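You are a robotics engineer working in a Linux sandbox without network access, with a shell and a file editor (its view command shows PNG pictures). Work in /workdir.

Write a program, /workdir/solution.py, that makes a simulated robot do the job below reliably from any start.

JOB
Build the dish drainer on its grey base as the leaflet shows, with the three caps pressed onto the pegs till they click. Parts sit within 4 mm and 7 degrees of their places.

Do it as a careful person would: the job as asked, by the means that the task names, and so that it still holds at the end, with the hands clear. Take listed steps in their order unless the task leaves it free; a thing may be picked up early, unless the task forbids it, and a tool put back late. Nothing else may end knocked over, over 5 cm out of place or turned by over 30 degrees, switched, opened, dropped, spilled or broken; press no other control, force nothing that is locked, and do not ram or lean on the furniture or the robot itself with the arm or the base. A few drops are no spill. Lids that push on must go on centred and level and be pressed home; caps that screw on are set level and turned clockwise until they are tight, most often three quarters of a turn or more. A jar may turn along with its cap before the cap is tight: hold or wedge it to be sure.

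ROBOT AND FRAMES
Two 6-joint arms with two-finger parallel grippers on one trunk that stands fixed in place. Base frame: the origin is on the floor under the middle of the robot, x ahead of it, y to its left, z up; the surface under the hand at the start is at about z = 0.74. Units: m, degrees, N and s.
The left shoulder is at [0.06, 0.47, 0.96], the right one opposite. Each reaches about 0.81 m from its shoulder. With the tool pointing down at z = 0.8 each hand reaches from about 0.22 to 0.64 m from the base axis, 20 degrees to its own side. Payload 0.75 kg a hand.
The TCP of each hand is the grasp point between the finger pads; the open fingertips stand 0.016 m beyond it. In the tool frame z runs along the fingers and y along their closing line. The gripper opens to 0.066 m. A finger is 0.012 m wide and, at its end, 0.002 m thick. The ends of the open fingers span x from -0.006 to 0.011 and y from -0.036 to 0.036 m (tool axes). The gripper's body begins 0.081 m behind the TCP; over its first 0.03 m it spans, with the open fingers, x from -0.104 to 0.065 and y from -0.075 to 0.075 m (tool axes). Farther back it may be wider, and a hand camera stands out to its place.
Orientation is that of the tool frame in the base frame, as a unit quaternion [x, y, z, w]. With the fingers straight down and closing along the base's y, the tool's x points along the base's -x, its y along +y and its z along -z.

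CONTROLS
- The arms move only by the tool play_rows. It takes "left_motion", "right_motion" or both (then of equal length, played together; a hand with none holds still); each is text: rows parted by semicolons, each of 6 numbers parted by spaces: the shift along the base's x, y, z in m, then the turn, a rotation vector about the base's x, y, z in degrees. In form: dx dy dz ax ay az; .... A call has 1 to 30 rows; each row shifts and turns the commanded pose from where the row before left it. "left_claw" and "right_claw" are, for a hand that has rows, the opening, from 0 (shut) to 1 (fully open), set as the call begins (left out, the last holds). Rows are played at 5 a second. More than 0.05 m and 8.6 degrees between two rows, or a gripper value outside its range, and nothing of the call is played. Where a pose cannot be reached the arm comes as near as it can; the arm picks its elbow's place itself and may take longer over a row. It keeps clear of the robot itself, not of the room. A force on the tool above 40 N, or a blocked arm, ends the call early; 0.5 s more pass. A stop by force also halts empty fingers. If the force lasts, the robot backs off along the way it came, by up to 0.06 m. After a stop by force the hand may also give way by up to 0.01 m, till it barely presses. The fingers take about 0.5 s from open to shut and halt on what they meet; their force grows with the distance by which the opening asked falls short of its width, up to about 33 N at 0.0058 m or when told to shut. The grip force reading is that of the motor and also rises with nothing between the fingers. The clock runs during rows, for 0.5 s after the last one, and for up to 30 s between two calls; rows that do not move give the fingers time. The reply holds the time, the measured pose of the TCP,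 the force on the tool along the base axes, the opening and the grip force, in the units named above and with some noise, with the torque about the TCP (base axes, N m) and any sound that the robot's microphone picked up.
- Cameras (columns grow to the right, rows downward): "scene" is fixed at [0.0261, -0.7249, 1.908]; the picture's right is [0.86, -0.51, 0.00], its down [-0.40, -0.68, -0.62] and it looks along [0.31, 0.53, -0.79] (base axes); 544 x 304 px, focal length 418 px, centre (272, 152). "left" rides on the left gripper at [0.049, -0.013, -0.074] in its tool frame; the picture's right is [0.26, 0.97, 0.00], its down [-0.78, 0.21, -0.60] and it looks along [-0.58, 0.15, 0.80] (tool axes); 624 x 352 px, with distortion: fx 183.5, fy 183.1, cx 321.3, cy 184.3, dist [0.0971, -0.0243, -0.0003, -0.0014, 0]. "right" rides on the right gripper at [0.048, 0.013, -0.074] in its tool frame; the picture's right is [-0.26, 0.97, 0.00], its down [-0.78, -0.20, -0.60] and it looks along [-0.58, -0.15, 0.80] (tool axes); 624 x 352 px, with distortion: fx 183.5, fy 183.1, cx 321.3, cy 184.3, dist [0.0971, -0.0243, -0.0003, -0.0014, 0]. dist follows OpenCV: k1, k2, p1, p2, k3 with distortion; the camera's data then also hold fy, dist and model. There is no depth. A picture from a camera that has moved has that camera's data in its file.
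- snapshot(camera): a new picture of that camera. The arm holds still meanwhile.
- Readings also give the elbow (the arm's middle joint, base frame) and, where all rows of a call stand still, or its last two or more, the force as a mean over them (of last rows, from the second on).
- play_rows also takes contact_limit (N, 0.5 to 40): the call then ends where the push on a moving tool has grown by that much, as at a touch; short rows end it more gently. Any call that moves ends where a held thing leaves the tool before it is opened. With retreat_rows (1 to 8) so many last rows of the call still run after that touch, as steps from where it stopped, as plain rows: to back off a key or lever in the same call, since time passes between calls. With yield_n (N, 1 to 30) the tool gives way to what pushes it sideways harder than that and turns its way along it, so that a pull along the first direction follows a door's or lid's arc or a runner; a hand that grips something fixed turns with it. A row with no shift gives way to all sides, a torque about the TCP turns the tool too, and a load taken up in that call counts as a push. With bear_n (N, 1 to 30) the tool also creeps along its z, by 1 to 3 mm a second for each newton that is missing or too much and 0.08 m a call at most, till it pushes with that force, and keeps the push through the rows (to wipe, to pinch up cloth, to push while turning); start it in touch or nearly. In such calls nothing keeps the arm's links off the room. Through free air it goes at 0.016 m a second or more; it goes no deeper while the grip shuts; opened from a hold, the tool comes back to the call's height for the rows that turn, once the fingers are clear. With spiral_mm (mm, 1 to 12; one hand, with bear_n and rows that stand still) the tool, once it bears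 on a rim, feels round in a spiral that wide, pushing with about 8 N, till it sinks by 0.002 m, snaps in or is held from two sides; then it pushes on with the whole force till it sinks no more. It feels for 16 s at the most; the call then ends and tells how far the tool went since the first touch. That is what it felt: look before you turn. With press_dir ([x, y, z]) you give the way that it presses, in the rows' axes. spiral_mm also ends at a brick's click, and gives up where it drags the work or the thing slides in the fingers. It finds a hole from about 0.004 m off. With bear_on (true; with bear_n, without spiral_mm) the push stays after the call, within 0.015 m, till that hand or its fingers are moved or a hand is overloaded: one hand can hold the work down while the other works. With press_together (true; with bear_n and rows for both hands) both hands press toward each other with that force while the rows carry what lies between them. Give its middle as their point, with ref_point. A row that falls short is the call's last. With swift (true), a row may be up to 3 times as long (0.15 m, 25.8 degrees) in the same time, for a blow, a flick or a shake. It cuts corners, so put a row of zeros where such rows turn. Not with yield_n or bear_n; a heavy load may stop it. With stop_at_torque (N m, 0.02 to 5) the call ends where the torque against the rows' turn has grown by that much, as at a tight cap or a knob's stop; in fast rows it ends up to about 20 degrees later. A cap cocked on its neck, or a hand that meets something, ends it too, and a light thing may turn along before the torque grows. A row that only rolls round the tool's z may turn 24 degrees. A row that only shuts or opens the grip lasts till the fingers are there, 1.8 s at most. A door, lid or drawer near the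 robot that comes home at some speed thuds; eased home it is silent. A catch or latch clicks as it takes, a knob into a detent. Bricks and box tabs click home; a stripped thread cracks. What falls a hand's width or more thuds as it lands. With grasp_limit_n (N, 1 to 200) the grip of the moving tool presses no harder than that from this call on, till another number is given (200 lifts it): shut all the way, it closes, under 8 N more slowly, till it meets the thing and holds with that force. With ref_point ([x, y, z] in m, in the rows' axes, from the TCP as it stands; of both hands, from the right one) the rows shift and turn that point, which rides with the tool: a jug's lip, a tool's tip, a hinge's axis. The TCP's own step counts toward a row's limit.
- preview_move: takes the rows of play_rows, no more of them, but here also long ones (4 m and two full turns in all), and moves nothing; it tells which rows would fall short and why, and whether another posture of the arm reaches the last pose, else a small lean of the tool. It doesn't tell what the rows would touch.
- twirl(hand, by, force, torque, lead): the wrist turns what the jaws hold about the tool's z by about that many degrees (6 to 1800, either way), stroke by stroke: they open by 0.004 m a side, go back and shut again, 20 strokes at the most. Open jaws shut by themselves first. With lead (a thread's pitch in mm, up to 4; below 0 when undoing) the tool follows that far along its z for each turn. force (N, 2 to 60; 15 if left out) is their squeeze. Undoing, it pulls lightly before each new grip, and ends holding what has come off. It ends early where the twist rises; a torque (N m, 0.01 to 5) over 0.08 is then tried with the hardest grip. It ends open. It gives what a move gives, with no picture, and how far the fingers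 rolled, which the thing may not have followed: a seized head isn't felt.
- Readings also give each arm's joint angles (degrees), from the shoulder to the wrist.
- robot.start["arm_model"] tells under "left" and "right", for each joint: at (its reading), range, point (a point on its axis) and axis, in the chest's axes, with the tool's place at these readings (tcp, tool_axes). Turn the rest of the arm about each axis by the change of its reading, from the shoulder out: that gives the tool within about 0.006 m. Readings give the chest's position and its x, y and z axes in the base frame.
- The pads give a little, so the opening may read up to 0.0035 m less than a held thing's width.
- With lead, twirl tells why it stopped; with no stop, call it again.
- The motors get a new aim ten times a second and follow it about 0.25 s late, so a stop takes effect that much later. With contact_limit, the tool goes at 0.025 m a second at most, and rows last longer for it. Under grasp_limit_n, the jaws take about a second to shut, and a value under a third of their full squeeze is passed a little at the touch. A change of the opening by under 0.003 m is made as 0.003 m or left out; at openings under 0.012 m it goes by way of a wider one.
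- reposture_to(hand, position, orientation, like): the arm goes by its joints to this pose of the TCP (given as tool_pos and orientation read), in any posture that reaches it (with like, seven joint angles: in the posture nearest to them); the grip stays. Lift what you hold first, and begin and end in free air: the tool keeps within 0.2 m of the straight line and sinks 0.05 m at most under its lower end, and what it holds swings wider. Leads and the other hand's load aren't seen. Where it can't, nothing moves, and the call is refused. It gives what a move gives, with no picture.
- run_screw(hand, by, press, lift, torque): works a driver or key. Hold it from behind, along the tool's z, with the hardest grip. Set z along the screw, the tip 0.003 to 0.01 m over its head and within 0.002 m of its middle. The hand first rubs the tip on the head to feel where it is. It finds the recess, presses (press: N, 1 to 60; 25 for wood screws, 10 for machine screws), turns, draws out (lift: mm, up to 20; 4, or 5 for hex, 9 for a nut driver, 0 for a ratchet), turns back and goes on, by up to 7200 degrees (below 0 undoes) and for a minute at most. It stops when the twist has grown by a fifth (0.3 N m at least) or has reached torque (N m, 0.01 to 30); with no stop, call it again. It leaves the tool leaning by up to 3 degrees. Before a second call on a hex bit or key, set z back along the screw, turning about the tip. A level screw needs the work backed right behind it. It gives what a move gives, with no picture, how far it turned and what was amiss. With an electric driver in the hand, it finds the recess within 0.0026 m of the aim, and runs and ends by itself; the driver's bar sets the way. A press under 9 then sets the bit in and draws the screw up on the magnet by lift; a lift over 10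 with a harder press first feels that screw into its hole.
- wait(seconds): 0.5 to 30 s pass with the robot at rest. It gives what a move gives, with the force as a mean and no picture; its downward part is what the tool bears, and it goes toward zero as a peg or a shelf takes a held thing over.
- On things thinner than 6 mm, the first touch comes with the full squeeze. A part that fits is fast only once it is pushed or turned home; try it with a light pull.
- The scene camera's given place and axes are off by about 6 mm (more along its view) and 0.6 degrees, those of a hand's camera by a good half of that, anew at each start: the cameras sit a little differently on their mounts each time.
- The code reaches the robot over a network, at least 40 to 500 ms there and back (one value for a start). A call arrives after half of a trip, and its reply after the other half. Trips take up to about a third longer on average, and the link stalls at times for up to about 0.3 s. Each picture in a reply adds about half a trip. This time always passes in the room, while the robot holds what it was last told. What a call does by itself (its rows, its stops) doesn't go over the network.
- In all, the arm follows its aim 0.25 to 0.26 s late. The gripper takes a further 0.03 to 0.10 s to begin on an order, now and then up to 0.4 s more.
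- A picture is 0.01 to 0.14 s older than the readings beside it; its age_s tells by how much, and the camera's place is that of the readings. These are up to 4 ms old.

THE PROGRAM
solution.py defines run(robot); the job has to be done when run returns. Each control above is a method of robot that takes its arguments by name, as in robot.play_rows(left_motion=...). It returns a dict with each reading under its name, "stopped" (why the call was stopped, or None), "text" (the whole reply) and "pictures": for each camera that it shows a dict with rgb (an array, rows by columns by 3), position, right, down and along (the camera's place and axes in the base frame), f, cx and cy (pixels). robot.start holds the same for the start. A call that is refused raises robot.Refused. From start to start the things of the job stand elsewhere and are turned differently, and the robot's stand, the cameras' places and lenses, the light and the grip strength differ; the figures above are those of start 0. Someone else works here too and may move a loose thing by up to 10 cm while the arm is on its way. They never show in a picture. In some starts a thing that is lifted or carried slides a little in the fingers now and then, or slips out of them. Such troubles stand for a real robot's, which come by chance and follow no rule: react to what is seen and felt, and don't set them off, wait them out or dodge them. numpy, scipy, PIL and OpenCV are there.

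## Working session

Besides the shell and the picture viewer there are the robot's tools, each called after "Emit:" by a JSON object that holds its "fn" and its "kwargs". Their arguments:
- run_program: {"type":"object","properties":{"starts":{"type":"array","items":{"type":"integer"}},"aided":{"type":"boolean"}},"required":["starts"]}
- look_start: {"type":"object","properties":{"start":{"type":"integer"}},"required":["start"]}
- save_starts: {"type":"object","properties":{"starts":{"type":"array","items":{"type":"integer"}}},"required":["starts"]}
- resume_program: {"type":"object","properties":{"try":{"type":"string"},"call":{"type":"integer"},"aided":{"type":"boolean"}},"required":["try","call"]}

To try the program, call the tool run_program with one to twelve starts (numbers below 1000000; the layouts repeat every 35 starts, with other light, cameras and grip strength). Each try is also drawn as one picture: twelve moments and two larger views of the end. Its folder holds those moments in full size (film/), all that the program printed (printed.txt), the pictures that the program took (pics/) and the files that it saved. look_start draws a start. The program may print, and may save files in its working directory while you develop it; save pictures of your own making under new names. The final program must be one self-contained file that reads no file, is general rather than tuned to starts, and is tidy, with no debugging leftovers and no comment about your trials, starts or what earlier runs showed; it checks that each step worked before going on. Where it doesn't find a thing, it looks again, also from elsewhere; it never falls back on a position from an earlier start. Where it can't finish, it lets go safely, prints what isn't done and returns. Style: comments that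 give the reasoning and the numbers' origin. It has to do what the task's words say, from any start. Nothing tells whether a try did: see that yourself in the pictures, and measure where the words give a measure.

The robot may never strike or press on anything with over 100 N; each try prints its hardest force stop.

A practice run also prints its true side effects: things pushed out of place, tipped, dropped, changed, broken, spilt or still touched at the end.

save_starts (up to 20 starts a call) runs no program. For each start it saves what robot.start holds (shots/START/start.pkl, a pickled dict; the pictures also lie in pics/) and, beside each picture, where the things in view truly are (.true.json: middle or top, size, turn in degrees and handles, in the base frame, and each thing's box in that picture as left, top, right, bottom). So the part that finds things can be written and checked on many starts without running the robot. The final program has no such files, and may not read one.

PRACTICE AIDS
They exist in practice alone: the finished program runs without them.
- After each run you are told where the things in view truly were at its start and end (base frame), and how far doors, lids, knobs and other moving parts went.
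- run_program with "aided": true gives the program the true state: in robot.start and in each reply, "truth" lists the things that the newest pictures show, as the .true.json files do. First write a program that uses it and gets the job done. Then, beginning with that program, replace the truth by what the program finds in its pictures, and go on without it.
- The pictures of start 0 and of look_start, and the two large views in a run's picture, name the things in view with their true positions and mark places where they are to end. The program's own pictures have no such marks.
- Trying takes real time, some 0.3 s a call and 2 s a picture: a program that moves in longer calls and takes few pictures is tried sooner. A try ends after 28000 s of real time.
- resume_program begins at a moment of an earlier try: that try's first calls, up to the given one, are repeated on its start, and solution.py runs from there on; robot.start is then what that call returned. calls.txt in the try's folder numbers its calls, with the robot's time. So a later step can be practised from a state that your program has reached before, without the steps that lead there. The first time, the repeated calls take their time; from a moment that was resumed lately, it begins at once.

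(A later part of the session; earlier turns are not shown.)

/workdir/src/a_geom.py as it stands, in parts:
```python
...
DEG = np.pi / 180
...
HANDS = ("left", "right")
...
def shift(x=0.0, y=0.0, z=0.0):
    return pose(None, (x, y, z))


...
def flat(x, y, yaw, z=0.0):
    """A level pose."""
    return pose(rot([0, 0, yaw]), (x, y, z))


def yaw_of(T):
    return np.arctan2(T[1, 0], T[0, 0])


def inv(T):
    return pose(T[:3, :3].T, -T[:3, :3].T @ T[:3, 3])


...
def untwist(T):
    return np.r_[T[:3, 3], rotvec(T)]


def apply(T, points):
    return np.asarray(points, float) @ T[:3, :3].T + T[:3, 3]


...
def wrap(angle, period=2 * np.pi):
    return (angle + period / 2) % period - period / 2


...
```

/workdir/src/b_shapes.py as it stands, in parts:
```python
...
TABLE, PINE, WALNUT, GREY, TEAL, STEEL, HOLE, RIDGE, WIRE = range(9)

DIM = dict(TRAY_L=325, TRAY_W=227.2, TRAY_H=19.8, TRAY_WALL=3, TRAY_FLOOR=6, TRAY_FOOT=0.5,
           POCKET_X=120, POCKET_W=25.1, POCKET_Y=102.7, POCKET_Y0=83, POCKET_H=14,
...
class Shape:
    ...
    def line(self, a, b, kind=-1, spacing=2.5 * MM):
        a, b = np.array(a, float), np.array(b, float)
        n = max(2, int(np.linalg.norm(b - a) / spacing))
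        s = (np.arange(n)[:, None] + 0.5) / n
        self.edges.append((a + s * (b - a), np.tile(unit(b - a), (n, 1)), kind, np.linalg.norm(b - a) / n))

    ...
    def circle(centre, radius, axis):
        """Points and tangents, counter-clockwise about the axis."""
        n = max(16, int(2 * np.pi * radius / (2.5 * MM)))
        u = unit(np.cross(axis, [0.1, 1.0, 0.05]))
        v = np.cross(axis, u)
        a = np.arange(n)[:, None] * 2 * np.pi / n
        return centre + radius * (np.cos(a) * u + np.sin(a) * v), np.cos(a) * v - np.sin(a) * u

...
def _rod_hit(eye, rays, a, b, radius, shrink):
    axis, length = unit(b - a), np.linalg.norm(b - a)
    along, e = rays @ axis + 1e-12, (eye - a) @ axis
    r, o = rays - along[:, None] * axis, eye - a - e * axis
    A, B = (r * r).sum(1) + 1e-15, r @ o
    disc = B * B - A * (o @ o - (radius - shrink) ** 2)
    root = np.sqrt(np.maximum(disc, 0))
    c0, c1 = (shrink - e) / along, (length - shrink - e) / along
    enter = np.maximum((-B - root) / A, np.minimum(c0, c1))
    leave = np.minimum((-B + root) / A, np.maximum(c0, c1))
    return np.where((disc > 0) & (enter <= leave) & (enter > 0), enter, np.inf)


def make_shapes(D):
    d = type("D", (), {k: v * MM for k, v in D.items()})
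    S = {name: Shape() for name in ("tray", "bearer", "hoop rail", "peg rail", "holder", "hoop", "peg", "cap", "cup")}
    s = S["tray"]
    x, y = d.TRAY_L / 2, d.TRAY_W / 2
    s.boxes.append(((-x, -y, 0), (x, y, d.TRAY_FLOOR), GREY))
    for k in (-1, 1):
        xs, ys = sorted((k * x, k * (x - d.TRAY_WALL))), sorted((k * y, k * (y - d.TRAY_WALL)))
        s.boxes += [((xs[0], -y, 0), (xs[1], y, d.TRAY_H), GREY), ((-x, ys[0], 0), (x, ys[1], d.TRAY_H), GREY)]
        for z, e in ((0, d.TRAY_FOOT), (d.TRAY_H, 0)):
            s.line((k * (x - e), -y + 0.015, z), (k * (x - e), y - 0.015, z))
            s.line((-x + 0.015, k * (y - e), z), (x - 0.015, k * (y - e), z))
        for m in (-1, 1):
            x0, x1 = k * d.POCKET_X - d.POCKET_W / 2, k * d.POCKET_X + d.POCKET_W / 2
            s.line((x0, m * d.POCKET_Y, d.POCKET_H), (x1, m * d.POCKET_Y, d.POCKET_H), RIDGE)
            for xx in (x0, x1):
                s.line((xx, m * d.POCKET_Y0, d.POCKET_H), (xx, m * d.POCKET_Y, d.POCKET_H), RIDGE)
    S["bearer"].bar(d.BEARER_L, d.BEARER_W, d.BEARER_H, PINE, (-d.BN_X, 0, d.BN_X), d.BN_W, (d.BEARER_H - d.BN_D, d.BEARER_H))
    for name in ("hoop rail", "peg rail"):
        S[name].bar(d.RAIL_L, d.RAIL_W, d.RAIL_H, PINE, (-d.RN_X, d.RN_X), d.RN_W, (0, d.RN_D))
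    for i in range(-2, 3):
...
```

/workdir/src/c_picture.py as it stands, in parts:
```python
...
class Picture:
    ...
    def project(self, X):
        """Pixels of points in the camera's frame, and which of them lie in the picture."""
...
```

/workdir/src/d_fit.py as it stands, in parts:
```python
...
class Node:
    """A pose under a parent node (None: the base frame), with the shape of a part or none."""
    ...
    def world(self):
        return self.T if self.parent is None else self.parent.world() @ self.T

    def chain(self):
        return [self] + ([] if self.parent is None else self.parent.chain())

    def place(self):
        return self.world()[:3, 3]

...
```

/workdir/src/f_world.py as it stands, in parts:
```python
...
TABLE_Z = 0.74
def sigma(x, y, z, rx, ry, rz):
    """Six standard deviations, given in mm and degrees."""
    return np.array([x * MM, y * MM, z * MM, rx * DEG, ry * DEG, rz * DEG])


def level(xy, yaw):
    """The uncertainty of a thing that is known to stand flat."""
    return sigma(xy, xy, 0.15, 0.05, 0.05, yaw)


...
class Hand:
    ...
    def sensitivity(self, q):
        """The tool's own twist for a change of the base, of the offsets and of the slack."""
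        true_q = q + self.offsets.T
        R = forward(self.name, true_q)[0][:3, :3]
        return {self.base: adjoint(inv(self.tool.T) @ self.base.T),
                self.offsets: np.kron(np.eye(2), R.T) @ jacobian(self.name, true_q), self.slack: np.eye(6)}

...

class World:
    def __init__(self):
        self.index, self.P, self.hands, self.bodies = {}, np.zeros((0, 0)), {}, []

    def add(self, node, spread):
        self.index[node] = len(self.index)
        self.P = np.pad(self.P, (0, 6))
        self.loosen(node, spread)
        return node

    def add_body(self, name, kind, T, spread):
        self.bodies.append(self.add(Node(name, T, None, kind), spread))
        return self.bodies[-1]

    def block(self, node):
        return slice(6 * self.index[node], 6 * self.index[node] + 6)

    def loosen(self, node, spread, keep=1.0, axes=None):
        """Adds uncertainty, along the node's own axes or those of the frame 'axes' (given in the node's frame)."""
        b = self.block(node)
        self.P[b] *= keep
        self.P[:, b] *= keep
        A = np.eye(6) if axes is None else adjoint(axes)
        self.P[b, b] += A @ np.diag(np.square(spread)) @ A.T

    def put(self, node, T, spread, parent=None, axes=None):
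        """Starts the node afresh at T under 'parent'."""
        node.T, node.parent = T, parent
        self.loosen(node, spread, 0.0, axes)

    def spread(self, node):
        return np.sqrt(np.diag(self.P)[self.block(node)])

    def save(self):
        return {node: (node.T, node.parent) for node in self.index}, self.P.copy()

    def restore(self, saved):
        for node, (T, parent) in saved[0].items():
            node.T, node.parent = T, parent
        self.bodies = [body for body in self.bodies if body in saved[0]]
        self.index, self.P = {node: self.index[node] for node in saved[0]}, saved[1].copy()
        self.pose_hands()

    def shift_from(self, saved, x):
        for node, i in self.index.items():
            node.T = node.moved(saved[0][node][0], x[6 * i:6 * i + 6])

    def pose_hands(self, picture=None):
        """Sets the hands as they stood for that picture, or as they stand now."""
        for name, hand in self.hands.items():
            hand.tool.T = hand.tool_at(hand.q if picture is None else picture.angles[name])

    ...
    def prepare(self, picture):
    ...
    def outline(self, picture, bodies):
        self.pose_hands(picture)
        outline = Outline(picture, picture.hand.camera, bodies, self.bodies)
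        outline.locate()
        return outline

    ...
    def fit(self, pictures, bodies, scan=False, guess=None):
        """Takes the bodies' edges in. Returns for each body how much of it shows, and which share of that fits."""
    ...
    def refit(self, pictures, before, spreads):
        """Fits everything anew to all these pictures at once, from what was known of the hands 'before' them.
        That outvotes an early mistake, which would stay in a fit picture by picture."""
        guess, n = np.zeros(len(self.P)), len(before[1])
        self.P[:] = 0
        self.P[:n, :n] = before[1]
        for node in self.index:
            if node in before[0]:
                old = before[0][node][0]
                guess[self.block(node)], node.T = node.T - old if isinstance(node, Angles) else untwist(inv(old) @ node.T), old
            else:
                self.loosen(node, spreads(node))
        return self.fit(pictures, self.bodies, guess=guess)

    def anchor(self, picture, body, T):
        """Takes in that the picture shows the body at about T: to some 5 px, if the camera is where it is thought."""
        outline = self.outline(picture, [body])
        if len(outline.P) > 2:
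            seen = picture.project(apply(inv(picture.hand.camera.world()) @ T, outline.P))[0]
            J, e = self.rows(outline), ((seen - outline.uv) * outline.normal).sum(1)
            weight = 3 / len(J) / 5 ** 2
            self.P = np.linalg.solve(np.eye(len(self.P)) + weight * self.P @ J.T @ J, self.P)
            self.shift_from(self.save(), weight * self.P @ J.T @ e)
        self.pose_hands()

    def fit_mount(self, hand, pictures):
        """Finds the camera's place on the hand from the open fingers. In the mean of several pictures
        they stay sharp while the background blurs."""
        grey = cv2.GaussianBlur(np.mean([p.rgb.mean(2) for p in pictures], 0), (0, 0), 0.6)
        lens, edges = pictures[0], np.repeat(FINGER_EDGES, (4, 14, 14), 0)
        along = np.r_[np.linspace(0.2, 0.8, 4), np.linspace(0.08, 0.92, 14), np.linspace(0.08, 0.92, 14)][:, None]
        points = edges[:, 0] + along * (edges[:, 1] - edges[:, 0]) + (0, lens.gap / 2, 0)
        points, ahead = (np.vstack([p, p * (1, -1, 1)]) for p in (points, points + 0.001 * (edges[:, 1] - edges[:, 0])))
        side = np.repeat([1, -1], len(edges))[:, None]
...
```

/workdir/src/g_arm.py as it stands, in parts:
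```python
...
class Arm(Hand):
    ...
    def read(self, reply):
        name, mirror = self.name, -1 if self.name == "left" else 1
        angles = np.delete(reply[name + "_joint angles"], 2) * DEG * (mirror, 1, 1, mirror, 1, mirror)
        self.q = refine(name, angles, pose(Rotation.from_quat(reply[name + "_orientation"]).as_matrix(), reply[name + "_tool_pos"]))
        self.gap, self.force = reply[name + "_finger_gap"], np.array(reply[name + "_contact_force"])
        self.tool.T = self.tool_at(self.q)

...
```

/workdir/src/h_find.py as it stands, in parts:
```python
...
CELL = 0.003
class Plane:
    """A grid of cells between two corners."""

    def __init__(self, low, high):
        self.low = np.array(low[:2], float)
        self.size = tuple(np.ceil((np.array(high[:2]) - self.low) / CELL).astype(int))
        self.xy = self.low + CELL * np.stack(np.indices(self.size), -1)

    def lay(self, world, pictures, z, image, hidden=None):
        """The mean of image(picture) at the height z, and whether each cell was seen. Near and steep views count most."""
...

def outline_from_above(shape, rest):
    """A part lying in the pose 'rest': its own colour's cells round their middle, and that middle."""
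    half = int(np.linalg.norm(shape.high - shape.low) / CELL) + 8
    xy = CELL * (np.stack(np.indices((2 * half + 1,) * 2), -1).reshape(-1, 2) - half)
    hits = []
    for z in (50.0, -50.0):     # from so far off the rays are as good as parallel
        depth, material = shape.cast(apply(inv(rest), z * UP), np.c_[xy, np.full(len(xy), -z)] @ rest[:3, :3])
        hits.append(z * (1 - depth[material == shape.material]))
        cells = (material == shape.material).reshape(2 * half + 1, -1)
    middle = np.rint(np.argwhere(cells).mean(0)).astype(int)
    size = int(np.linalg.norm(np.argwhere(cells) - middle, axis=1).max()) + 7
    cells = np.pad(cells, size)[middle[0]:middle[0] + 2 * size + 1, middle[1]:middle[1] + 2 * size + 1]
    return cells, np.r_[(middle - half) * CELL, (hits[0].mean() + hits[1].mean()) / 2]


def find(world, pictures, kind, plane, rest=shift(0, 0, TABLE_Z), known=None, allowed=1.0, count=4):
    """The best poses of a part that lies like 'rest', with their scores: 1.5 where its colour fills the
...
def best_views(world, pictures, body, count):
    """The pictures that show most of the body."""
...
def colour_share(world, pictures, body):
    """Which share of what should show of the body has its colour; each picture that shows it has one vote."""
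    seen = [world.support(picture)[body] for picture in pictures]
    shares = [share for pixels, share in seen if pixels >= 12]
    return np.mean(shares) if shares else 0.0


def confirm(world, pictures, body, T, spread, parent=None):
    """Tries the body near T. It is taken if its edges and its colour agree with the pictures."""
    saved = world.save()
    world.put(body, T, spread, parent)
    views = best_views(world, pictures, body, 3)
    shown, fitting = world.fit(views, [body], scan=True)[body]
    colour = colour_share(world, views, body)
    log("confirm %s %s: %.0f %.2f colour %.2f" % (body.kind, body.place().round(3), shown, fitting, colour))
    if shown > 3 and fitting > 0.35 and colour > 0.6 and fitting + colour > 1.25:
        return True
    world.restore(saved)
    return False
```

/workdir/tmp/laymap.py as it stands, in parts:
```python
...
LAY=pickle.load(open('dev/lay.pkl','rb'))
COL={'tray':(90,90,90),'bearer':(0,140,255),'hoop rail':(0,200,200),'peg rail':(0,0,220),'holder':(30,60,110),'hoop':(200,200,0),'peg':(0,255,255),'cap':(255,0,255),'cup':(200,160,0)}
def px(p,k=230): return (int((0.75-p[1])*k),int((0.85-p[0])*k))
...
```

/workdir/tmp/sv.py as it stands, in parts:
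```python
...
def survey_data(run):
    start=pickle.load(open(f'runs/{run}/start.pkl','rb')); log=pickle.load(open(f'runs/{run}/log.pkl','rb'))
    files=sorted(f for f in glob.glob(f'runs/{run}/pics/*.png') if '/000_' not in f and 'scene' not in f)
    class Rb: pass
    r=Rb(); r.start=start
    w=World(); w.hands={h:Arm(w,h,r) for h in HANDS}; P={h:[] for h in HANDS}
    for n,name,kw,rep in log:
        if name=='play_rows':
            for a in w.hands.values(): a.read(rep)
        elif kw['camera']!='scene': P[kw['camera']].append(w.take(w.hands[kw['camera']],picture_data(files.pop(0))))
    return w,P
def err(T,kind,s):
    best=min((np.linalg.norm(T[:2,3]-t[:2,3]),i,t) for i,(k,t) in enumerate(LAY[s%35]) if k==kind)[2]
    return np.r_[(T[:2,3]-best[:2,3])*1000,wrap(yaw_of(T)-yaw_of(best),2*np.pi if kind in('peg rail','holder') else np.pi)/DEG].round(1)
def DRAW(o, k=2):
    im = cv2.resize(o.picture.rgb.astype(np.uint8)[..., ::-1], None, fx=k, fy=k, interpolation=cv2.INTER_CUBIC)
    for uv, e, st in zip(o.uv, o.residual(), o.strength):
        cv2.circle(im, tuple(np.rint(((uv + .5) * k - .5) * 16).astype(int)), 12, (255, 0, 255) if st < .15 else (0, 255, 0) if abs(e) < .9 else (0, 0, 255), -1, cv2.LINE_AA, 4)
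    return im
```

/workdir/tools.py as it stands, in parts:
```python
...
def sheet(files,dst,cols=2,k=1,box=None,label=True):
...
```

View /workdir/tmp/v.png

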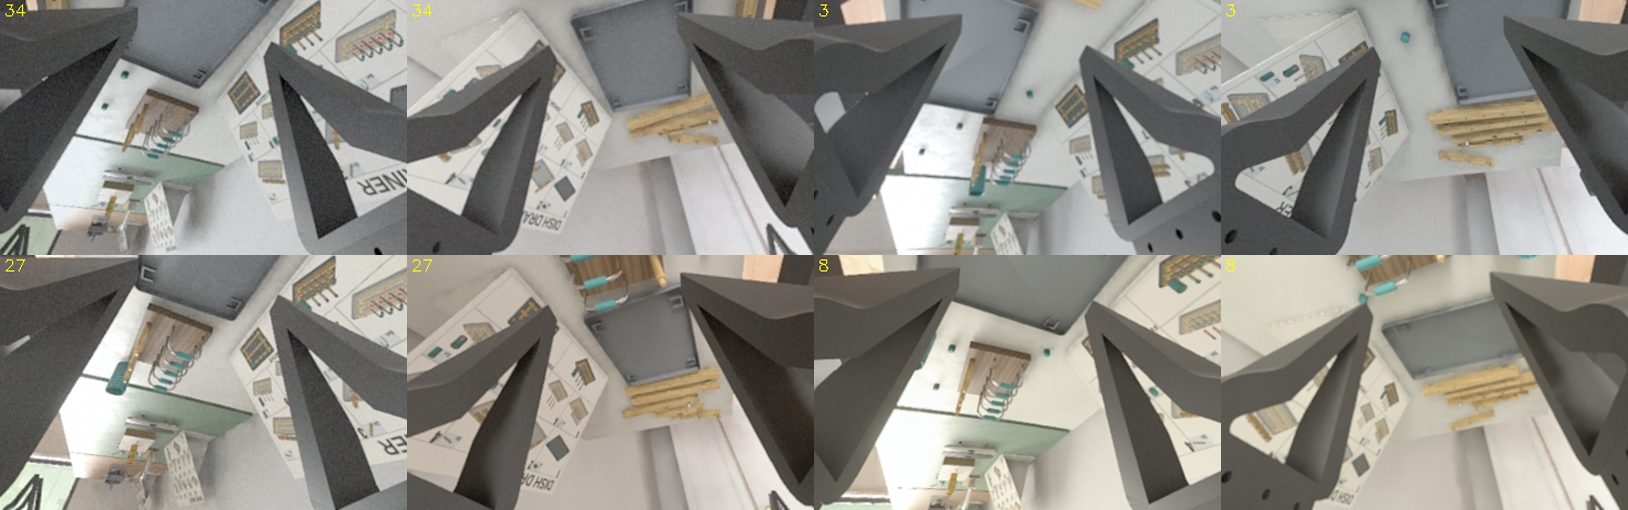

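```bash
cd /workdir && python3 - <<'EOF'
import re
p='src/f_world.py'; s=open(p).read()
s=s.replace('''    def add_body(self, name, kind, T, spread):
        self.bodies.append(self.add(Node(name, T, None, kind), spread))
        return self.bodies[-1]

''','')
s=s.replace('''class World:
    def __init__(self):
''','''class World:
    """'bodies' are the things whose place is known."""

    def __init__(self):
''')
s=s.replace('''        node.T, node.parent = T, parent
        self.loosen(node, spread, 0.0, axes)
''','''        node.T, node.parent = T, parent
        self.loosen(node, spread, 0.0, axes)
        self.bodies = [body for body in self.bodies if body is not node] + [node]

    def forget(self, node):
        self.bodies = [body for body in self.bodies if node not in body.chain()]
''')
s=s.replace('''for node in self.index}, self.P.copy()
''','''for node in self.index}, self.P.copy(), self.bodies
''')
s=s.replace('''        self.bodies = [body for body in self.bodies if body in saved[0]]
        self.index, self.P = {node: self.index[node] for node in saved[0]}, saved[1].copy()
''','''        self.P, self.bodies = saved[1].copy(), saved[2]
''')
s=s.replace('''        guess, n = np.zeros(len(self.P)), len(before[1])
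        self.P[:] = 0
        self.P[:n, :n] = before[1]
        for node in self.index:
            if node in before[0]:
                old = before[0][node][0]
                guess[self.block(node)], node.T = node.T - old if isinstance(node, Angles) else untwist(inv(old) @ node.T), old
            else:
                self.loosen(node, spreads(node))
''','''        guess, self.P = np.zeros(len(self.P)), before[1].copy()
        for node in self.index:
            if node in self.bodies:
                self.loosen(node, spreads(node), 0.0)
            elif node.kind is None:
                old = before[0][node][0]
                guess[self.block(node)], node.T = node.T - old if isinstance(node, Angles) else untwist(inv(old) @ node.T), old
''')
open(p,'w').write(s)
p='src/h_find.py'; s=open(p).read()
s=s[:s.index('def confirm(')]+'''def hole_contrast(world, pictures, shape, T):
    """How much darker than the wood beside them the pictures are where a rail at T would have its holes."""
    contrasts = []
    for picture in pictures:
        world.pose_hands(picture)
        for hole in shape.holes:
            points = hole + np.array([(0, 0, 0), (-0.012, 0, 0), (0.012, 0, 0)])
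            uv, inside = picture.project(apply(inv(picture.hand.camera.world()) @ T, points))
            if inside.all() and picture.free[tuple(uv[:, ::-1].astype(int).T)].all():
                light = ndimage.map_coordinates(picture.light, uv[:, ::-1].T, order=1)
                contrasts.append(np.clip(light[1:].min() - light[0], -0.1, 0.3))
    world.pose_hands()
    return np.sum(contrasts) / (len(contrasts) + 1)
'''
open(p,'w').write(s)
EOF
cat > src/j_scene.py <<'EOF'


# ----------------------------------------------------------------------------
# The things of this job, and how they are told in a set of pictures
# ----------------------------------------------------------------------------
AREA = Plane((0.1, -0.85), (0.92, 0.9))     # all that the arms reach, with room for a bar's far end

# Where hoops and pegs stand in their holder; a hoop's holes are narrow, a peg can lean by 3 degrees.
HOLDER_SLOTS = {"hoop": [flat(0.044 * i, 0.028, 90 * DEG, 0.005) for i in range(-2, 3)],
                "peg": [shift(0.066 * i, -0.065, 0.005) for i in range(-1, 2)]}
IN_HOLE = {"hoop": sigma(0.4, 0.4, 0.3, 1.5, 0.2, 0.4), "peg": sigma(0.4, 0.4, 0.3, 1.5, 1.5, 0)}


class Scene(World):
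    def __init__(self):
        super().__init__()
        counts = {"tray": 1, "holder": 1, **{kind: len(seats) for kind, seats in STEPS}}
        self.parts = {kind: [self.add(Node(kind, np.eye(4), None, kind), np.zeros(6)) for _ in range(n)]
                      for kind, n in counts.items()}
        self.tray, self.holder = self.parts["tray"][0], self.parts["holder"][0]
        self.rails = self.parts["hoop rail"] + self.parts["peg rail"]
        self.edge, self.table = 0.0, np.zeros(AREA.size, bool)

    def missing(self):
        return [body for bodies in self.parts.values() for body in bodies if body not in self.bodies]

    def prior(self, body):
        return IN_HOLE[body.kind] if body.parent is self.holder else level(6, 3)

    def find_tray(self, pictures):
        """The tray is the first landmark. Before the arms' errors are known each picture puts it some
        centimetres elsewhere, so each is first tied to where it shows it."""
        seen = [(*find(self, [p], "tray", AREA, known=[], count=1)[0], p) for p in pictures]

        def agree(A, B):
            return np.linalg.norm((A - B)[:2, 3]) < 0.08 and abs(wrap(yaw_of(A) - yaw_of(B), np.pi)) < 15 * DEG

        seen.sort(key=lambda one: -one[0])
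        T = max((T for _, T, _ in seen), key=lambda T: sum(score ** 3 for score, B, _ in seen if agree(T, B)))
        self.put(self.tray, T, level(30, 8))
        for score, B, picture in seen:
            if score > 0.9 and agree(T, B):
                self.anchor(picture, self.tray, B if B[:3, 0] @ T[:3, 0] > 0 else B @ flat(0, 0, np.pi))
        log("tray seen", *["%.2f%s" % (score, "" if agree(T, B) else "x") for score, B, _ in seen])  #dev
        total = np.zeros(2)
        for _, _, picture in seen:
            saved = self.save()
            shown, fitting = self.fit([picture], [self.tray], scan=True)[self.tray]
            log("  tray fit %s %.0f %.2f" % (picture.hand.name, shown, fitting))  #dev
            total += shown, shown * fitting
            if fitting < 0.6:
                self.restore(saved)
        if total[1] < 0.6 * max(total[0], 40):
            self.forget(self.tray)

    def map_table(self, pictures):
        """The table's near edge runs across, somewhere before the tray: the dark floor turns to bare top there."""
        bare, seen = AREA.lay(self, pictures, TABLE_Z, lambda picture: picture.bare)
        x, y = AREA.xy[:, 0, 0], AREA.xy[0, :, 1]
        middle = np.abs(y - self.tray.T[1, 3]) < 0.4
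        share = (bare * seen)[:, middle].sum(1) / (seen[:, middle].sum(1) + 5)
        rise = np.convolve(share, np.repeat([1, -1], 8), "same") * (x < self.tray.T[0, 3] - 0.1)
        self.edge = x[np.argmax(rise)]
        self.table = (x > self.edge)[:, None] & (bare * seen > 0.5)

    def confirm(self, pictures, body, T, spread, parent=None, riders=()):
        """Tries the body near T. Returns how well its edges and its colour agree with the pictures, up to 2."""
        self.put(body, T, spread, parent)
        for rider, slot in riders:
            self.put(rider, slot, IN_HOLE[rider.kind] / 3, body)
        views, group = best_views(self, pictures, body, 3), [body] + [rider for rider, _ in riders]
        shown, fitting = np.array(list(self.fit(views, group, scan=True).values())).T
        fitting, colour = shown @ fitting / (shown.sum() + 1), np.mean([colour_share(self, views, one) for one in group])
        log("confirm %s %s: %.0f %.2f colour %.2f" % (body.kind, body.place().round(3), shown.sum(), fitting, colour))  #dev
        return (fitting + colour) * (fitting > 0.3 and colour > 0.6)

    def take_best(self, pictures, body, tries, enough=1.65):
        """Confirms the tries in turn till one is beyond doubt, and keeps the best."""
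        before = self.save()
        best = (1.25, before)
        for arguments in tries:
            quality = self.confirm(pictures, body, *arguments)
            if quality > best[0]:
                best = (quality, self.save())
            self.restore(before)
            if quality > enough:
                break
        self.restore(best[1])
        return body in self.bodies

    def find_standing(self, pictures, body, riders=()):
        on_table = AREA.xy[..., 0] > self.edge
        found = [T for score, T in find(self, pictures, body.kind, AREA, allowed=on_table) if score > 0.6]
        if not riders:
            return self.take_best(pictures, body, [(T, level(6, 3)) for T in found])
        return self.take_best(pictures, body, [(T @ flat(0, 0, turn), level(8, 4), None, riders)
                                               for T in found[:2] for turn in (0, np.pi)])

    def sort_rails(self, pictures, rails):
        """The rails differ by their holes alone, which also tell the peg rail's ends apart."""
        poses = [[rail.T, rail.T @ flat(0, 0, np.pi)] for rail in rails]
        views = [best_views(self, pictures, rail, 3) for rail in rails]
        contrast = np.array([[[hole_contrast(self, seen, rail.shape, T) for T in both] for seen, both in zip(views, poses)]
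                             for rail in rails])
        log("holes", contrast.round(2).tolist()[-2:])  #dev
        for i, j in zip(*linear_sum_assignment(-contrast.max(2))):
            self.put(rails[i], poses[j][contrast[i, j].argmax()], level(2, 1))

    def find_parts(self, pictures):
        """Large things first: each makes the cameras' places surer and explains its colour away for the next."""
        if self.holder not in self.bodies:
            riders = [one for kind, slots in HOLDER_SLOTS.items() for one in zip(self.parts[kind], slots)]
            self.find_standing(pictures, self.holder, riders)
        for body in self.rails + self.parts["bearer"] + self.parts["cup"] + self.parts["cap"]:
            if body not in self.bodies:
                self.find_standing(pictures, body)
EOF
cat >> dev/harness.py <<'EOF'
LOG = []
def log(*a): LOG.append(' '.join(str(v) for v in a))
EOF
sed -i 's/w=World(); w.hands/w=Scene(); w.hands/' tmp/sv.py
cat > tmp/f8.py <<'EOF'
from sv import *
import replay
V=len(sys.argv)>1
for s in [int(a) for a in sys.argv[1:]] or (23,3,8,34,33,32,6,27):
    w,P=survey_data(f'029_start{s}'); t=time.time(); sh=[]; LOG.clear()
    for h,a in w.hands.items():
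        sh.append(w.fit_mount(a,P[h]))
        for p in P[h]: w.pose_hands(p); w.prepare(p)
    A=P['left']+P['right']; before=w.save()
    w.find_tray(A); e0=err(w.tray.T,'tray',s); w.map_table(A); w.find_parts(A)
    r=w.refit(A,before,w.prior); w.sort_rails(A,[b for b in w.rails if b in w.bodies])
    if V: print('\n'.join(LOG))
    print(s,'mount',np.round(sh,2),'edge %.3f'%w.edge,'tray',e0,err(w.tray.T,'tray',s),'missing',[b.kind for b in w.missing()],'%.1fs'%(time.time()-t))
    print('   ',*['%s%s%.2f'%(b.kind[0]+b.kind[-1],err(b.world(),b.kind,s)[:3 if 'l' in b.kind or 'r' in b.kind else 2] if b.kind!='cap' else b.place()[:2],r[b][1]) for b in w.bodies if b.parent is None])
EOF
cd tmp; export OMP_NUM_THREADS=1; python3 f8.py 33; python3 f8.py
```

```text
tray seen 1.11 1.10 1.06 1.00 0.99 0.99 0.96x 0.92 0.85x 0.78 0.74x 0.22x
  tray fit left 29 0.36
  tray fit left 36 0.64
  tray fit right 33 0.53
  tray fit left 36 0.38
  tray fit right 25 0.67
  tray fit left 30 0.22
  tray fit right 6 0.22
  tray fit right 20 0.56
  tray fit right 20 0.65
  tray fit left 19 0.19
  tray fit right 20 0.25
  tray fit left 13 0.35
confirm holder [ 0.58 -0.26  0.74]: 324 0.13 colour 0.11
confirm holder [ 0.58 -0.25  0.74]: 330 0.65 colour 0.97
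confirm holder [ 0.6  -0.23  0.74]: 343 0.07 colour 0.18
confirm holder [ 0.61 -0.21  0.74]: 349 0.08 colour 0.13
confirm hoop rail [0.6  0.26 0.74]: 138 0.63 colour 0.96
confirm hoop rail [0.69 0.31 0.74]: 124 0.56 colour 0.98
confirm hoop rail [0.6  0.26 0.74]: 139 0.61 colour 0.96
confirm hoop rail [0.64 0.36 0.74]: 111 0.34 colour 0.95
confirm hoop rail [0.68 0.3  0.74]: 123 0.51 colour 0.96
confirm hoop rail [0.68 0.31 0.74]: 125 0.52 colour 0.96
confirm hoop rail [0.65 0.35 0.74]: 97 0.32 colour 0.87
confirm hoop rail [0.6  0.35 0.74]: 90 0.37 colour 0.95
confirm peg rail [0.6  0.35 0.74]: 82 0.48 colour 0.95
confirm peg rail [0.64 0.35 0.74]: 91 0.36 colour 0.88
confirm peg rail [0.47 0.54 0.74]: 140 0.18 colour 0.55
confirm peg rail [0.48 0.55 0.74]: 125 0.16 colour 0.64
confirm bearer [0.62 0.42 0.74]: 118 0.59 colour 0.79
confirm bearer [0.48 0.55 0.74]: 137 0.51 colour 0.79
confirm bearer [0.48 0.55 0.74]: 137 0.51 colour 0.79
holes [[[0.07000000029802322, 0.07000000029802322], [0.07999999821186066, 0.07999999821186066], [0.029999999329447746, 0.029999999329447746]], [[0.0, 0.03999999910593033], [0.029999999329447746, -0.0], [0.25, -0.07999999821186066]]]
33 mount [1.   0.98] edge 0.373 tray [-6.4 27.5  0.9] [-5.  21.3 -0.9] missing ['tray', 'cap', 'cap', 'cap', 'cup'] 32.2s
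    hr[-4.4 24.7  1.9]0.80 br[-0.4 17.6 -2.1]0.54 br[ 3.5 16.8 -2.2]0.32 hl[19.9 14.4 -2.8]0.37 hl[16.9 16.8 -2.6]0.39 pl[-5.7 14.6 -0. ]0.31
23 mount [1. 1.] edge 0.370 tray [4.4 2.5 1.1] [5.3 3.5 0.3] missing ['cap', 'cap', 'cap', 'cup'] 27.3s
    ty[5.3 3.5 0.3]0.82 hr[6.7 3.9 0.5]0.90 br[-0.6  3.7  1.2]0.81 br[-0.1  3.5  0.5]0.92 hl[3.1 2.4 0.8]0.91 hl[2.  4.5 0.7]0.88 pl[1.4 4.1 0.7]0.87
3 mount [0.52 1.  ] edge 0.217 tray [-0.9  3.5 -0.3] [-0.9  0.1 -0.4] missing ['cap', 'cap', 'cap', 'cup'] 25.9s
    ty[-0.9  0.1 -0.4]0.85 hr[-1.1  0.7  0.1]0.82 br[-0.9  0.7  0.2]0.92 br[-0.6  0.9 -0. ]0.88 hl[-0.6  1.1 -0.1]0.88 hl[-1.1  1.2  0.1]0.85 pl[-1.3  1.6 -0.2]0.91
8 mount [1. 1.] edge 0.223 tray [0.9 3.5 1.2] [-3.  -2.4  0.2] missing ['cap', 'cap', 'cap', 'cup'] 25.4s
    ty[-3.  -2.4  0.2]0.84 hr[-4.7 -4.  -0.4]0.82 br[-0.9 -2.3  0. ]0.90 br[-0.5 -3.1 -0.2]0.93 hl[-1.5 -2.4 -0.1]0.81 hl[-2.  -2.   0.1]0.76 pl[-1.1 -1.9 -0.5]0.86
34 mount [1. 1.] edge 0.178 tray [-0.1 -3.3 -0.6] [-0.8 -4.1 -0.6] missing ['cap', 'cap', 'cap', 'cup'] 24.9s
    ty[-0.8 -4.1 -0.6]0.86 hr[-4.3 -4.3 -0.5]0.87 br[ 2.7 -2.7 -0.5]0.85 br[ 3.5 -2.4 -0.8]0.96 hl[ 0.  -1.4 -0.2]0.79 hl[ 2.  -3.2 -0.1]0.93 pl[ 2.3 -2.8 -0.2]0.60
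33 mount [1.   0.98] edge 0.373 tray [-6.4 27.5  0.9] [-5.  21.3 -0.9] missing ['tray', 'cap', 'cap', 'cap', 'cup'] 29.7s
    hr[-4.4 24.7  1.9]0.80 br[-0.4 17.6 -2.1]0.54 br[ 3.5 16.8 -2.2]0.32 hl[19.9 14.4 -2.8]0.37 hl[16.9 16.8 -2.6]0.39 pl[-5.7 14.6 -0. ]0.31
32 mount [1.   0.98] edge 0.181 tray [3.8 3.3 0.3] [13.1 16.3  2.9] missing ['tray', 'cap', 'cap', 'cap', 'cup'] 24.9s
    hr[-7.  -4.9 -1.2]0.64 br[-5.5 19.   2.1]0.74 br[-2.6 11.   2. ]0.77 hl[ 4.9 15.3  2.1]0.75 hl[ 2.8 14.5  2.1]0.82 pl[-0.1 14.5  2.5]0.77
6 mount [1. 1.] edge 0.331 tray [24.2 23.5  2.4] [11.7 25.5  0.9] missing ['tray', 'cap', 'cap', 'cap', 'cup'] 23.0s
    hr[ 16.2 -19.2  -2.5]0.81 br[1.5 8.  0.6]0.86 br[2.  6.9 0.3]0.84 hl[3.2 7.8 0.5]0.72 hl[3.1 7.7 0.2]0.78 pl[0.4 8.2 1.1]0.82
27 mount [1. 1.] edge 0.226 tray [7.1 6.  0.3] [ 4.  -0.  -0.3] missing ['cap', 'cap', 'cap', 'cup'] 30.7s
    ty[ 4.  -0.  -0.3]0.79 hr[ 3.6 -0.3  0.4]0.76 br[ 4.3  0.5 -0.4]0.83 br[ 4.4  1.1 -0.6]0.65 hl[ 4.7  0.7 -0.1]0.84 hl[5.1 0.7 0.1]0.79 pl[5.1 1.  0.2]0.59/workdir/src/h_find.py:56: RuntimeWarning: invalid value encountered in scalar add
  return cells, np.r_[(middle - half) * CELL, (hits[0].mean() + hits[1].mean()) / 2]
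/workdir/src/c_picture.py:28: RuntimeWarning: invalid value encountered in divide
  x, y = X[:, 0] / z, X[:, 1] / z
/workdir/src/h_find.py:31: RuntimeWarning: invalid value encountered in divide
  weight = seen * (0.3 * (C[2, 3] - z) / (X * X).sum(1)).reshape(self.size) ** 2
/workdir/src/h_find.py:56: RuntimeWarning: invalid value encountered in scalar add
  return cells, np.r_[(middle - half) * CELL, (hits[0].mean() + hits[1].mean()) / 2]
/workdir/src/c_picture.py:28: RuntimeWarning: invalid value encountered in divide
  x, y = X[:, 0] / z, X[:, 1] / z
/workdir/src/h_find.py:31: RuntimeWarning: invalid value encountered in divide
  weight = seen * (0.3 * (C[2, 3] - z) / (X * X).sum(1)).reshape(self.size) ** 2
```

```bash
cd /workdir && python3 - <<'EOF'
p='src/b_shapes.py'; s=open(p).read()
s=s.replace("    A, B = (r * r).sum(1) + 1e-15, r @ o\n","    A, B = (r * r).sum(1) + 1e-9, r @ o\n")
open(p,'w').write(s)
EOF
cat > tmp/f9.py <<'EOF'
from sv import *
s=int(sys.argv[1]); w,P=survey_data(f'029_start{s}')
for h,a in w.hands.items():
    w.fit_mount(a,P[h])
    for p in P[h]: w.pose_hands(p); w.prepare(p)
A=P['left']+P['right']; ims=[]
fit=w.fit
def myfit(pics,bodies,**k):
    o=w.outline(pics[0],bodies); uv0=o.uv.copy()
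    r=fit(pics,bodies,**k)
    if w.outlines:
        im=DRAW(w.outlines[0],1)
        for uv in uv0: cv2.circle(im,tuple(np.rint(uv).astype(int)),0,(255,255,0),-1)
        cv2.putText(im,'%d %.2f'%r[w.tray],(3,14),0,.5,(0,255,255),1); ims.append(im[:260,60:560])
    return r
w.fit=myfit; w.find_tray(A); sheet(ims[:6],'tmp/v.png',2,1.6)
for h,a in w.hands.items(): print(h,a.offsets.T/DEG)
EOF
cd tmp; export OMP_NUM_THREADS=1; python3 f9.py 33
```

```text
left [-0.17 -0.58 -0.77  6.1  -0.43 -1.2 ]
right [ 0.71  0.07 -0.21  1.1  -1.53  1.78]
```

View /workdir/tmp/v.png

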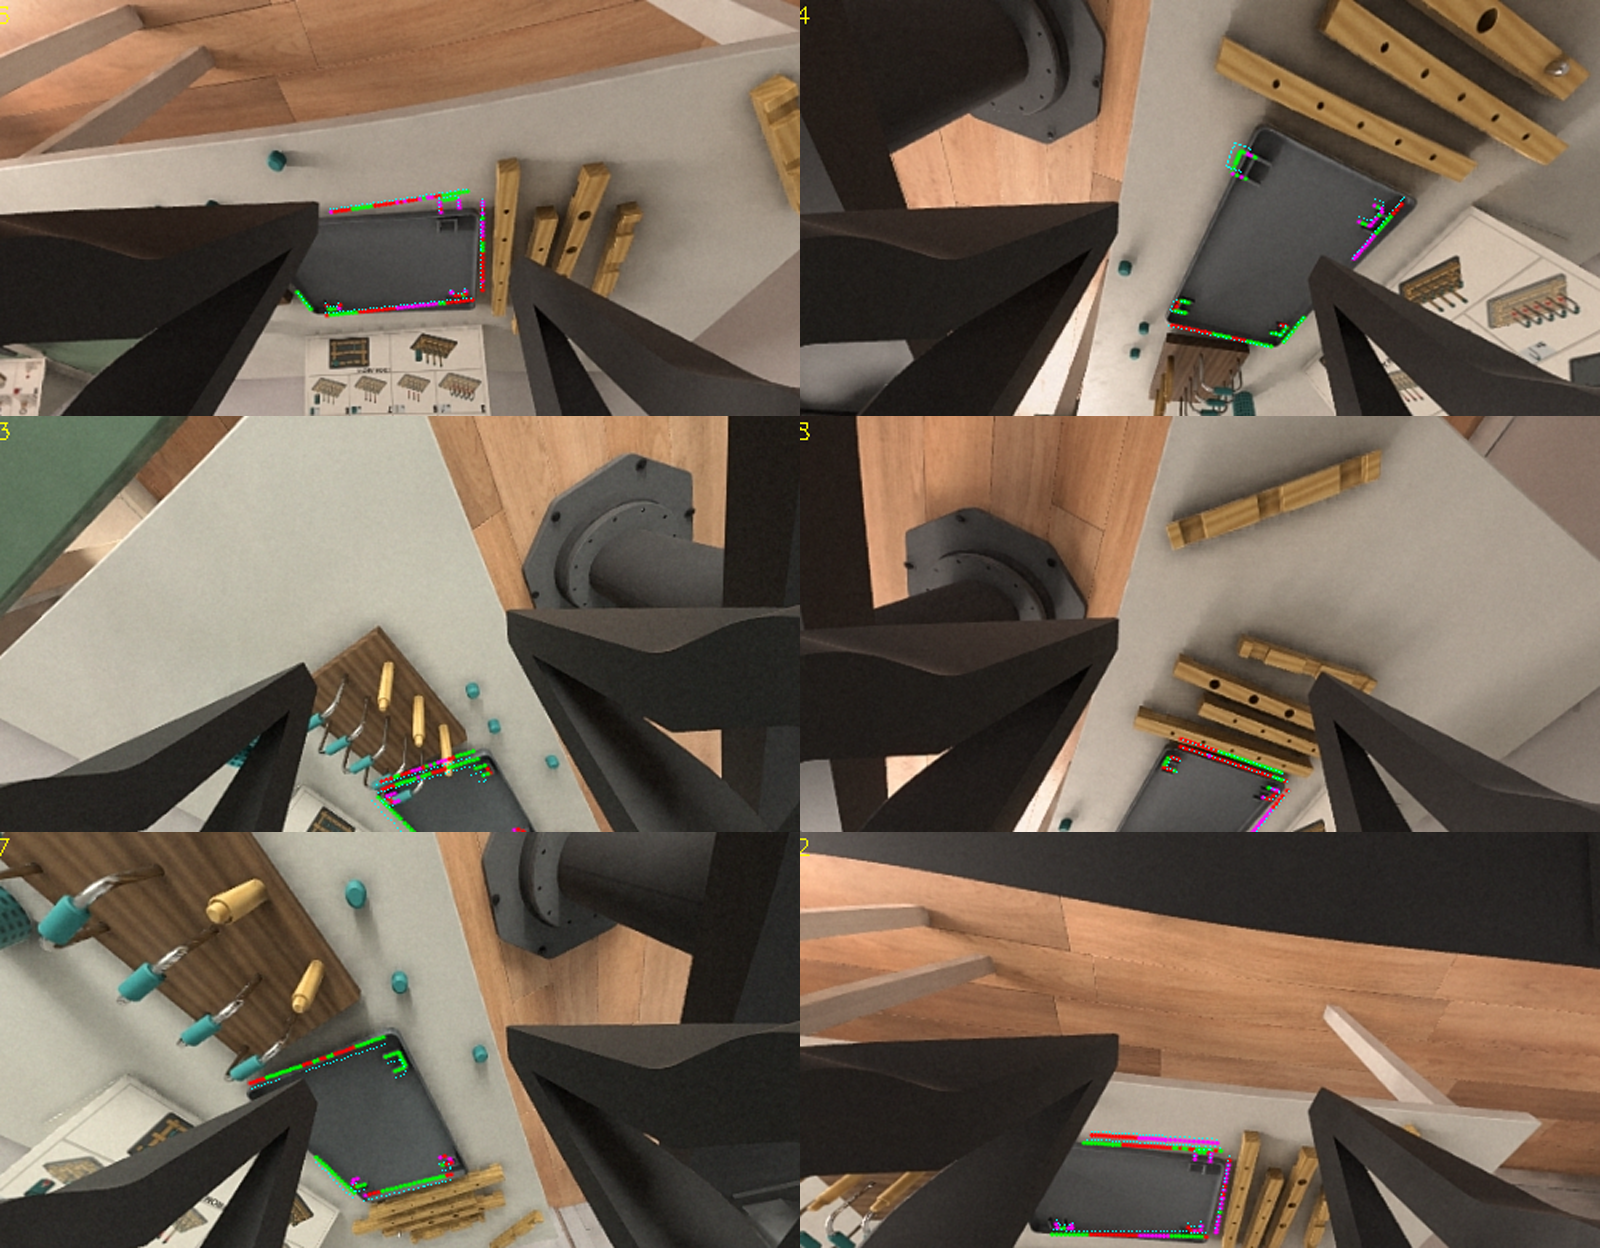

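```bash
cd /workdir && python3 - <<'EOF'
p='src/b_shapes.py'; s=open(p).read()
s=s.replace(" TRAY_FOOT=0.5,","")
s=s.replace('''        for z, e in ((0, d.TRAY_FOOT), (d.TRAY_H, 0)):
            s.line((k * (x - e), -y + 0.015, z), (k * (x - e), y - 0.015, z))
            s.line((-x + 0.015, k * (y - e), z), (x - 0.015, k * (y - e), z))
''','''        for z in (0.002, d.TRAY_H):     # its foot and its corners are rounded
            s.line((k * x, -y + 0.015, z), (k * x, y - 0.015, z))
            s.line((-x + 0.015, k * y, z), (x - 0.015, k * y, z))
''')
open(p,'w').write(s)
p='src/f_world.py'; s=open(p).read()
s=s[:s.index('    def anchor(')]+s[s.index('    def fit_mount('):]
open(p,'w').write(s)
p='src/h_find.py'; s=open(p).read()
s=s.replace('''    def __init__(self, low, high):
        self.low = np.array(low[:2], float)
        self.size = tuple(np.ceil((np.array(high[:2]) - self.low) / CELL).astype(int))
        self.xy = self.low + CELL * np.stack(np.indices(self.size), -1)
''','''    def __init__(self, low, high, cell=CELL):
        self.low, self.cell = np.array(low[:2], float), cell
        self.size = tuple(np.ceil((np.array(high[:2]) - self.low) / cell).astype(int))
        self.xy = self.low + cell * np.stack(np.indices(self.size), -1)
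''').replace("- self.low) / CELL).astype(int)\n        inside","- self.low) / self.cell).astype(int)\n        inside")
s=s.replace('''def outline_from_above(''','''def align(world, pictures, plane):
    """A first fit of the arms' errors that needs no model: laid onto the table, all pictures have to show the same
    patches of pine and of things at all. They start up to 5 cm apart, so the patches are blurred at first."""
    saved, x, eye = world.save(), np.zeros(len(world.P)), np.eye(len(world.P))
    columns = np.flatnonzero(np.diag(world.P))
    for blur in np.geomspace(0.03, 0.008, 8):
        H, g = np.zeros_like(eye), np.zeros(len(eye))
        for z, image in ((TABLE_Z + 0.014, lambda p: p.like[PINE]), (TABLE_Z + 0.008, lambda p: 1 - p.bare)):
            value, seen = np.moveaxis([plane.lay(world, [picture], z, image) for picture in pictures], 1, 0)
            value, seen = (ndimage.gaussian_filter(a, blur / plane.cell, axes=(1, 2)) for a in (value * seen, seen))
            value, weight = value / (seen + 1e-6), seen ** 4 + 1e-9
            mean = np.average(value, 0, weight)
            slope = np.stack([np.average(d, 0, weight) for d in np.gradient(value, plane.cell, axis=(1, 2))], -1)
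            used = (np.linalg.norm(slope, axis=-1) > 0.06 / blur) & (np.sort(weight, 0)[-2] > 0.05)
            X, slope, e = np.c_[plane.xy[used], np.full(used.sum(), z)], slope[used], (value - mean)[:, used]
            J = np.zeros((len(pictures), len(X), len(eye)))
            for rows, picture in zip(J, pictures):
                world.pose_hands(picture)
                ray, T = X - picture.hand.camera.place(), picture.hand.tool.T
                way = np.c_[slope, -(slope * ray[:, :2]).sum(1) / ray[:, 2]] @ T[:3, :3]
                for node, M in picture.hand.sensitivity(picture.angles[picture.hand.name]).items():
                    rows[:, world.block(node)] = np.c_[way, np.cross(apply(inv(T), X), way)] @ M
            # Cells within some four blurs of each other count as one, which is sure to a quarter of a full step.
            weight = weight[:, used] / (1 + (e / 0.15) ** 2) * (plane.cell / (4 * blur) / 0.25) ** 2
            J = J[..., columns]
            J = (J - (J * weight[..., None]).sum(0) / weight.sum(0)[:, None]).reshape(-1, len(columns))
            H[np.ix_(columns, columns)] += J.T @ (J * weight.reshape(-1, 1))
            g[columns] += J.T @ (weight * e).ravel()
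        x = np.linalg.solve(eye + world.P @ H, world.P @ (g + H @ x))
        world.shift_from(saved, x)
    world.P = np.linalg.solve(eye + world.P @ H / 4, world.P)
    world.pose_hands()


def outline_from_above(''')
open(p,'w').write(s)
EOF
cat > tmp/f10.py <<'EOF'
from sv import *
ims=[]
for s in [int(a) for a in sys.argv[1:]] or (23,3,8,34,33,32,6,27):
    w,P=survey_data(f'029_start{s}')
    for h,a in w.hands.items():
        w.fit_mount(a,P[h])
        for p in P[h]: w.pose_hands(p); w.prepare(p)
    A=P['left']+P['right']; t=time.time()
    def mosaic(): return np.stack([AREA.lay(w,A,.755,lambda p:p.rgb[...,k])[0] for k in (2,1,0)],-1)[::-1,::-1][20:-20,30:-60].astype(np.uint8)
    m0=mosaic(); align(w,A,Plane((.15,-.7),(.85,.8),.006)); dt=time.time()-t; ims+=[mosaic()]
    T=find(w,A,'tray',AREA,count=1)[0]
    print(s,'%.1fs'%dt,'%.2f'%T[0],err(T[1],'tray',s),*[(a.offsets.T/DEG).round(1) for a in w.hands.values()],(w.spread(w.hands['left'].offsets)/DEG).round(1))
sheet(ims,'tmp/v.png',3,1)
EOF
cd tmp; export OMP_NUM_THREADS=1; python3 f10.py
```

```text
23 2.7s 0.98 [20.  21.   1.1] [-0.1  0.2  0.2  3.6  1.1  0.8] [-0.9  0.2 -0.6  2.6 -1.7  2.6] [0.6 0.5 0.6 0.2 0.6 0.5]
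3 2.5s 0.98 [ 9.  18.   1.9] [-1.  -0.  -0.1  4.1  0.8  1.3] [ 0.7  0.5  0.1 -3.8  0.6  0.4] [0.7 0.5 0.7 0.3 0.6 0.7]
8 2.5s 1.00 [-14.    7.   -0.2] [-0.3  0.3  0.2  1.4  0.2 -0.2] [-0.5  0.3  0.2  0.   2.3  0.1] [0.7 0.5 0.7 0.3 0.6 0.6]
34 2.4s 1.00 [3.  9.  0.7] [ 0.3  0.3  0.2 -1.5 -1.2 -3.6] [-1.1  0.1  0.4  2.4  2.   0.1] [0.7 0.5 0.7 0.3 0.6 0.6]
33 2.6s 0.98 [ 1.  20.  -1.2] [-1.5  0.3 -0.7  5.1 -3.2 -3.1] [-1.3  0.5 -0.4  1.1  0.2  4.8] [0.6 0.5 0.6 0.2 0.6 0.5]
32 2.3s 0.96 [  7.  -19.   -0.2] [-0.2  0.5  0.1  2.7  0.  -2.1] [-0.4  0.1  0.5  0.6  2.7 -1.8] [0.7 0.5 0.7 0.3 0.6 0.6]
6 2.5s 0.99 [11.  23.   3.3] [ 0.8 -0.   0.3 -0.4  0.6  2.9] [ 0.6  0.2 -0.3 -1.6 -0.7 -1.7] [0.6 0.5 0.6 0.2 0.6 0.5]
27 2.5s 1.10 [ 4.  10.  -0.9] [ 0.6  0.1  0.2 -2.4 -0.9 -1.7] [-0.2  0.1  0.4  0.   0.7  0.2] [0.7 0.5 0.7 0.3 0.6 0.6]
```

View /workdir/tmp/v.png

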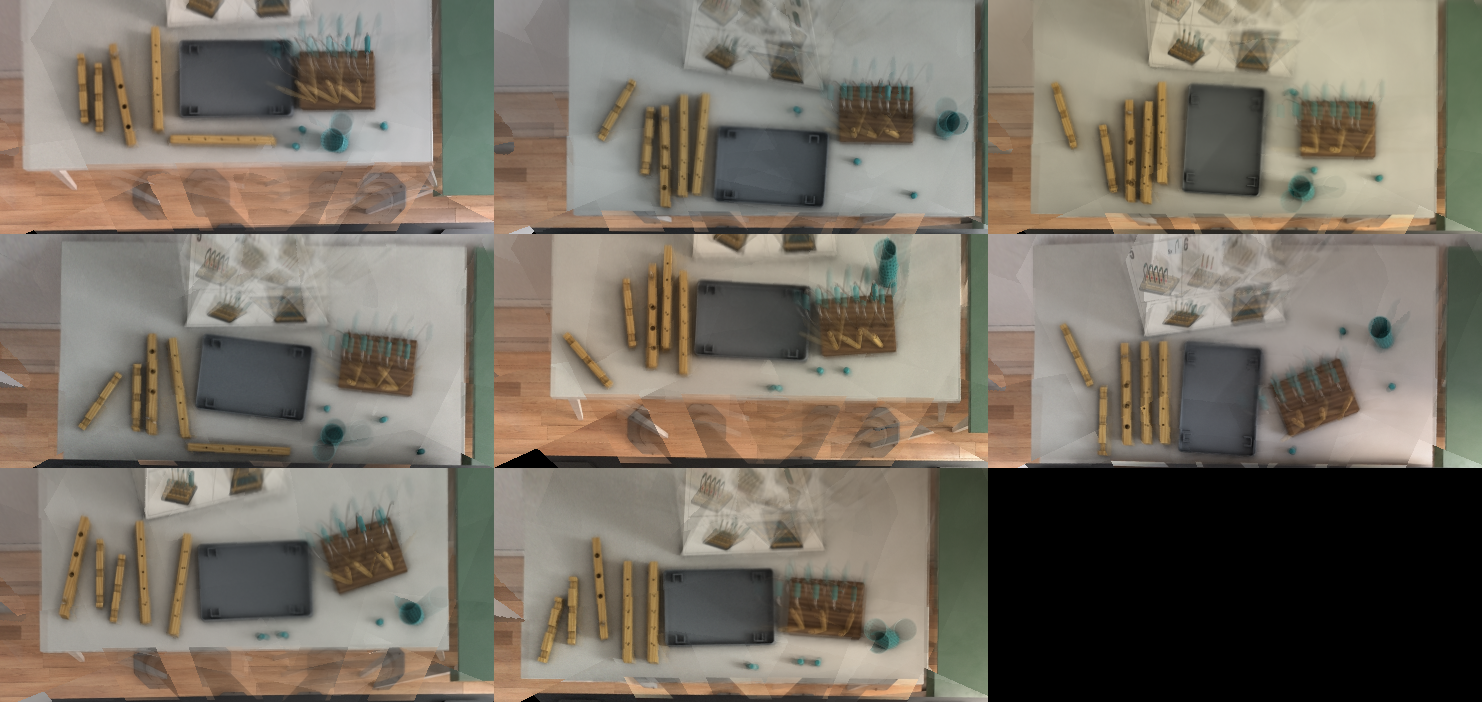

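```bash
cd /workdir && cat > tmp/f11.py <<'EOF'
from sv import *
ims=[]
for s in (6,33):
    w,P=survey_data(f'029_start{s}')
    for h,a in w.hands.items():
        w.fit_mount(a,P[h])
        for p in P[h]: w.pose_hands(p); w.prepare(p)
    A=P['left']+P['right']; align(w,A,Plane((.15,-.7),(.85,.8),.006))
    for f in (lambda p:p.like[PINE],lambda p:1-p.bare,lambda p:p.like[GREY]):
        l,r=[AREA.lay(w,P[h],.752,f) for h in HANDS]
        ims.append((np.stack([r[0]*(r[1]>.1),r[0]*(r[1]>.1),l[0]*(l[1]>.1)],-1)[::-1,::-1][20:-20,30:-60]*255).astype(np.uint8))
sheet(ims,'tmp/v.png',3,1)
EOF
cd tmp; export OMP_NUM_THREADS=1; python3 f11.py
```

```text
(no output)
```

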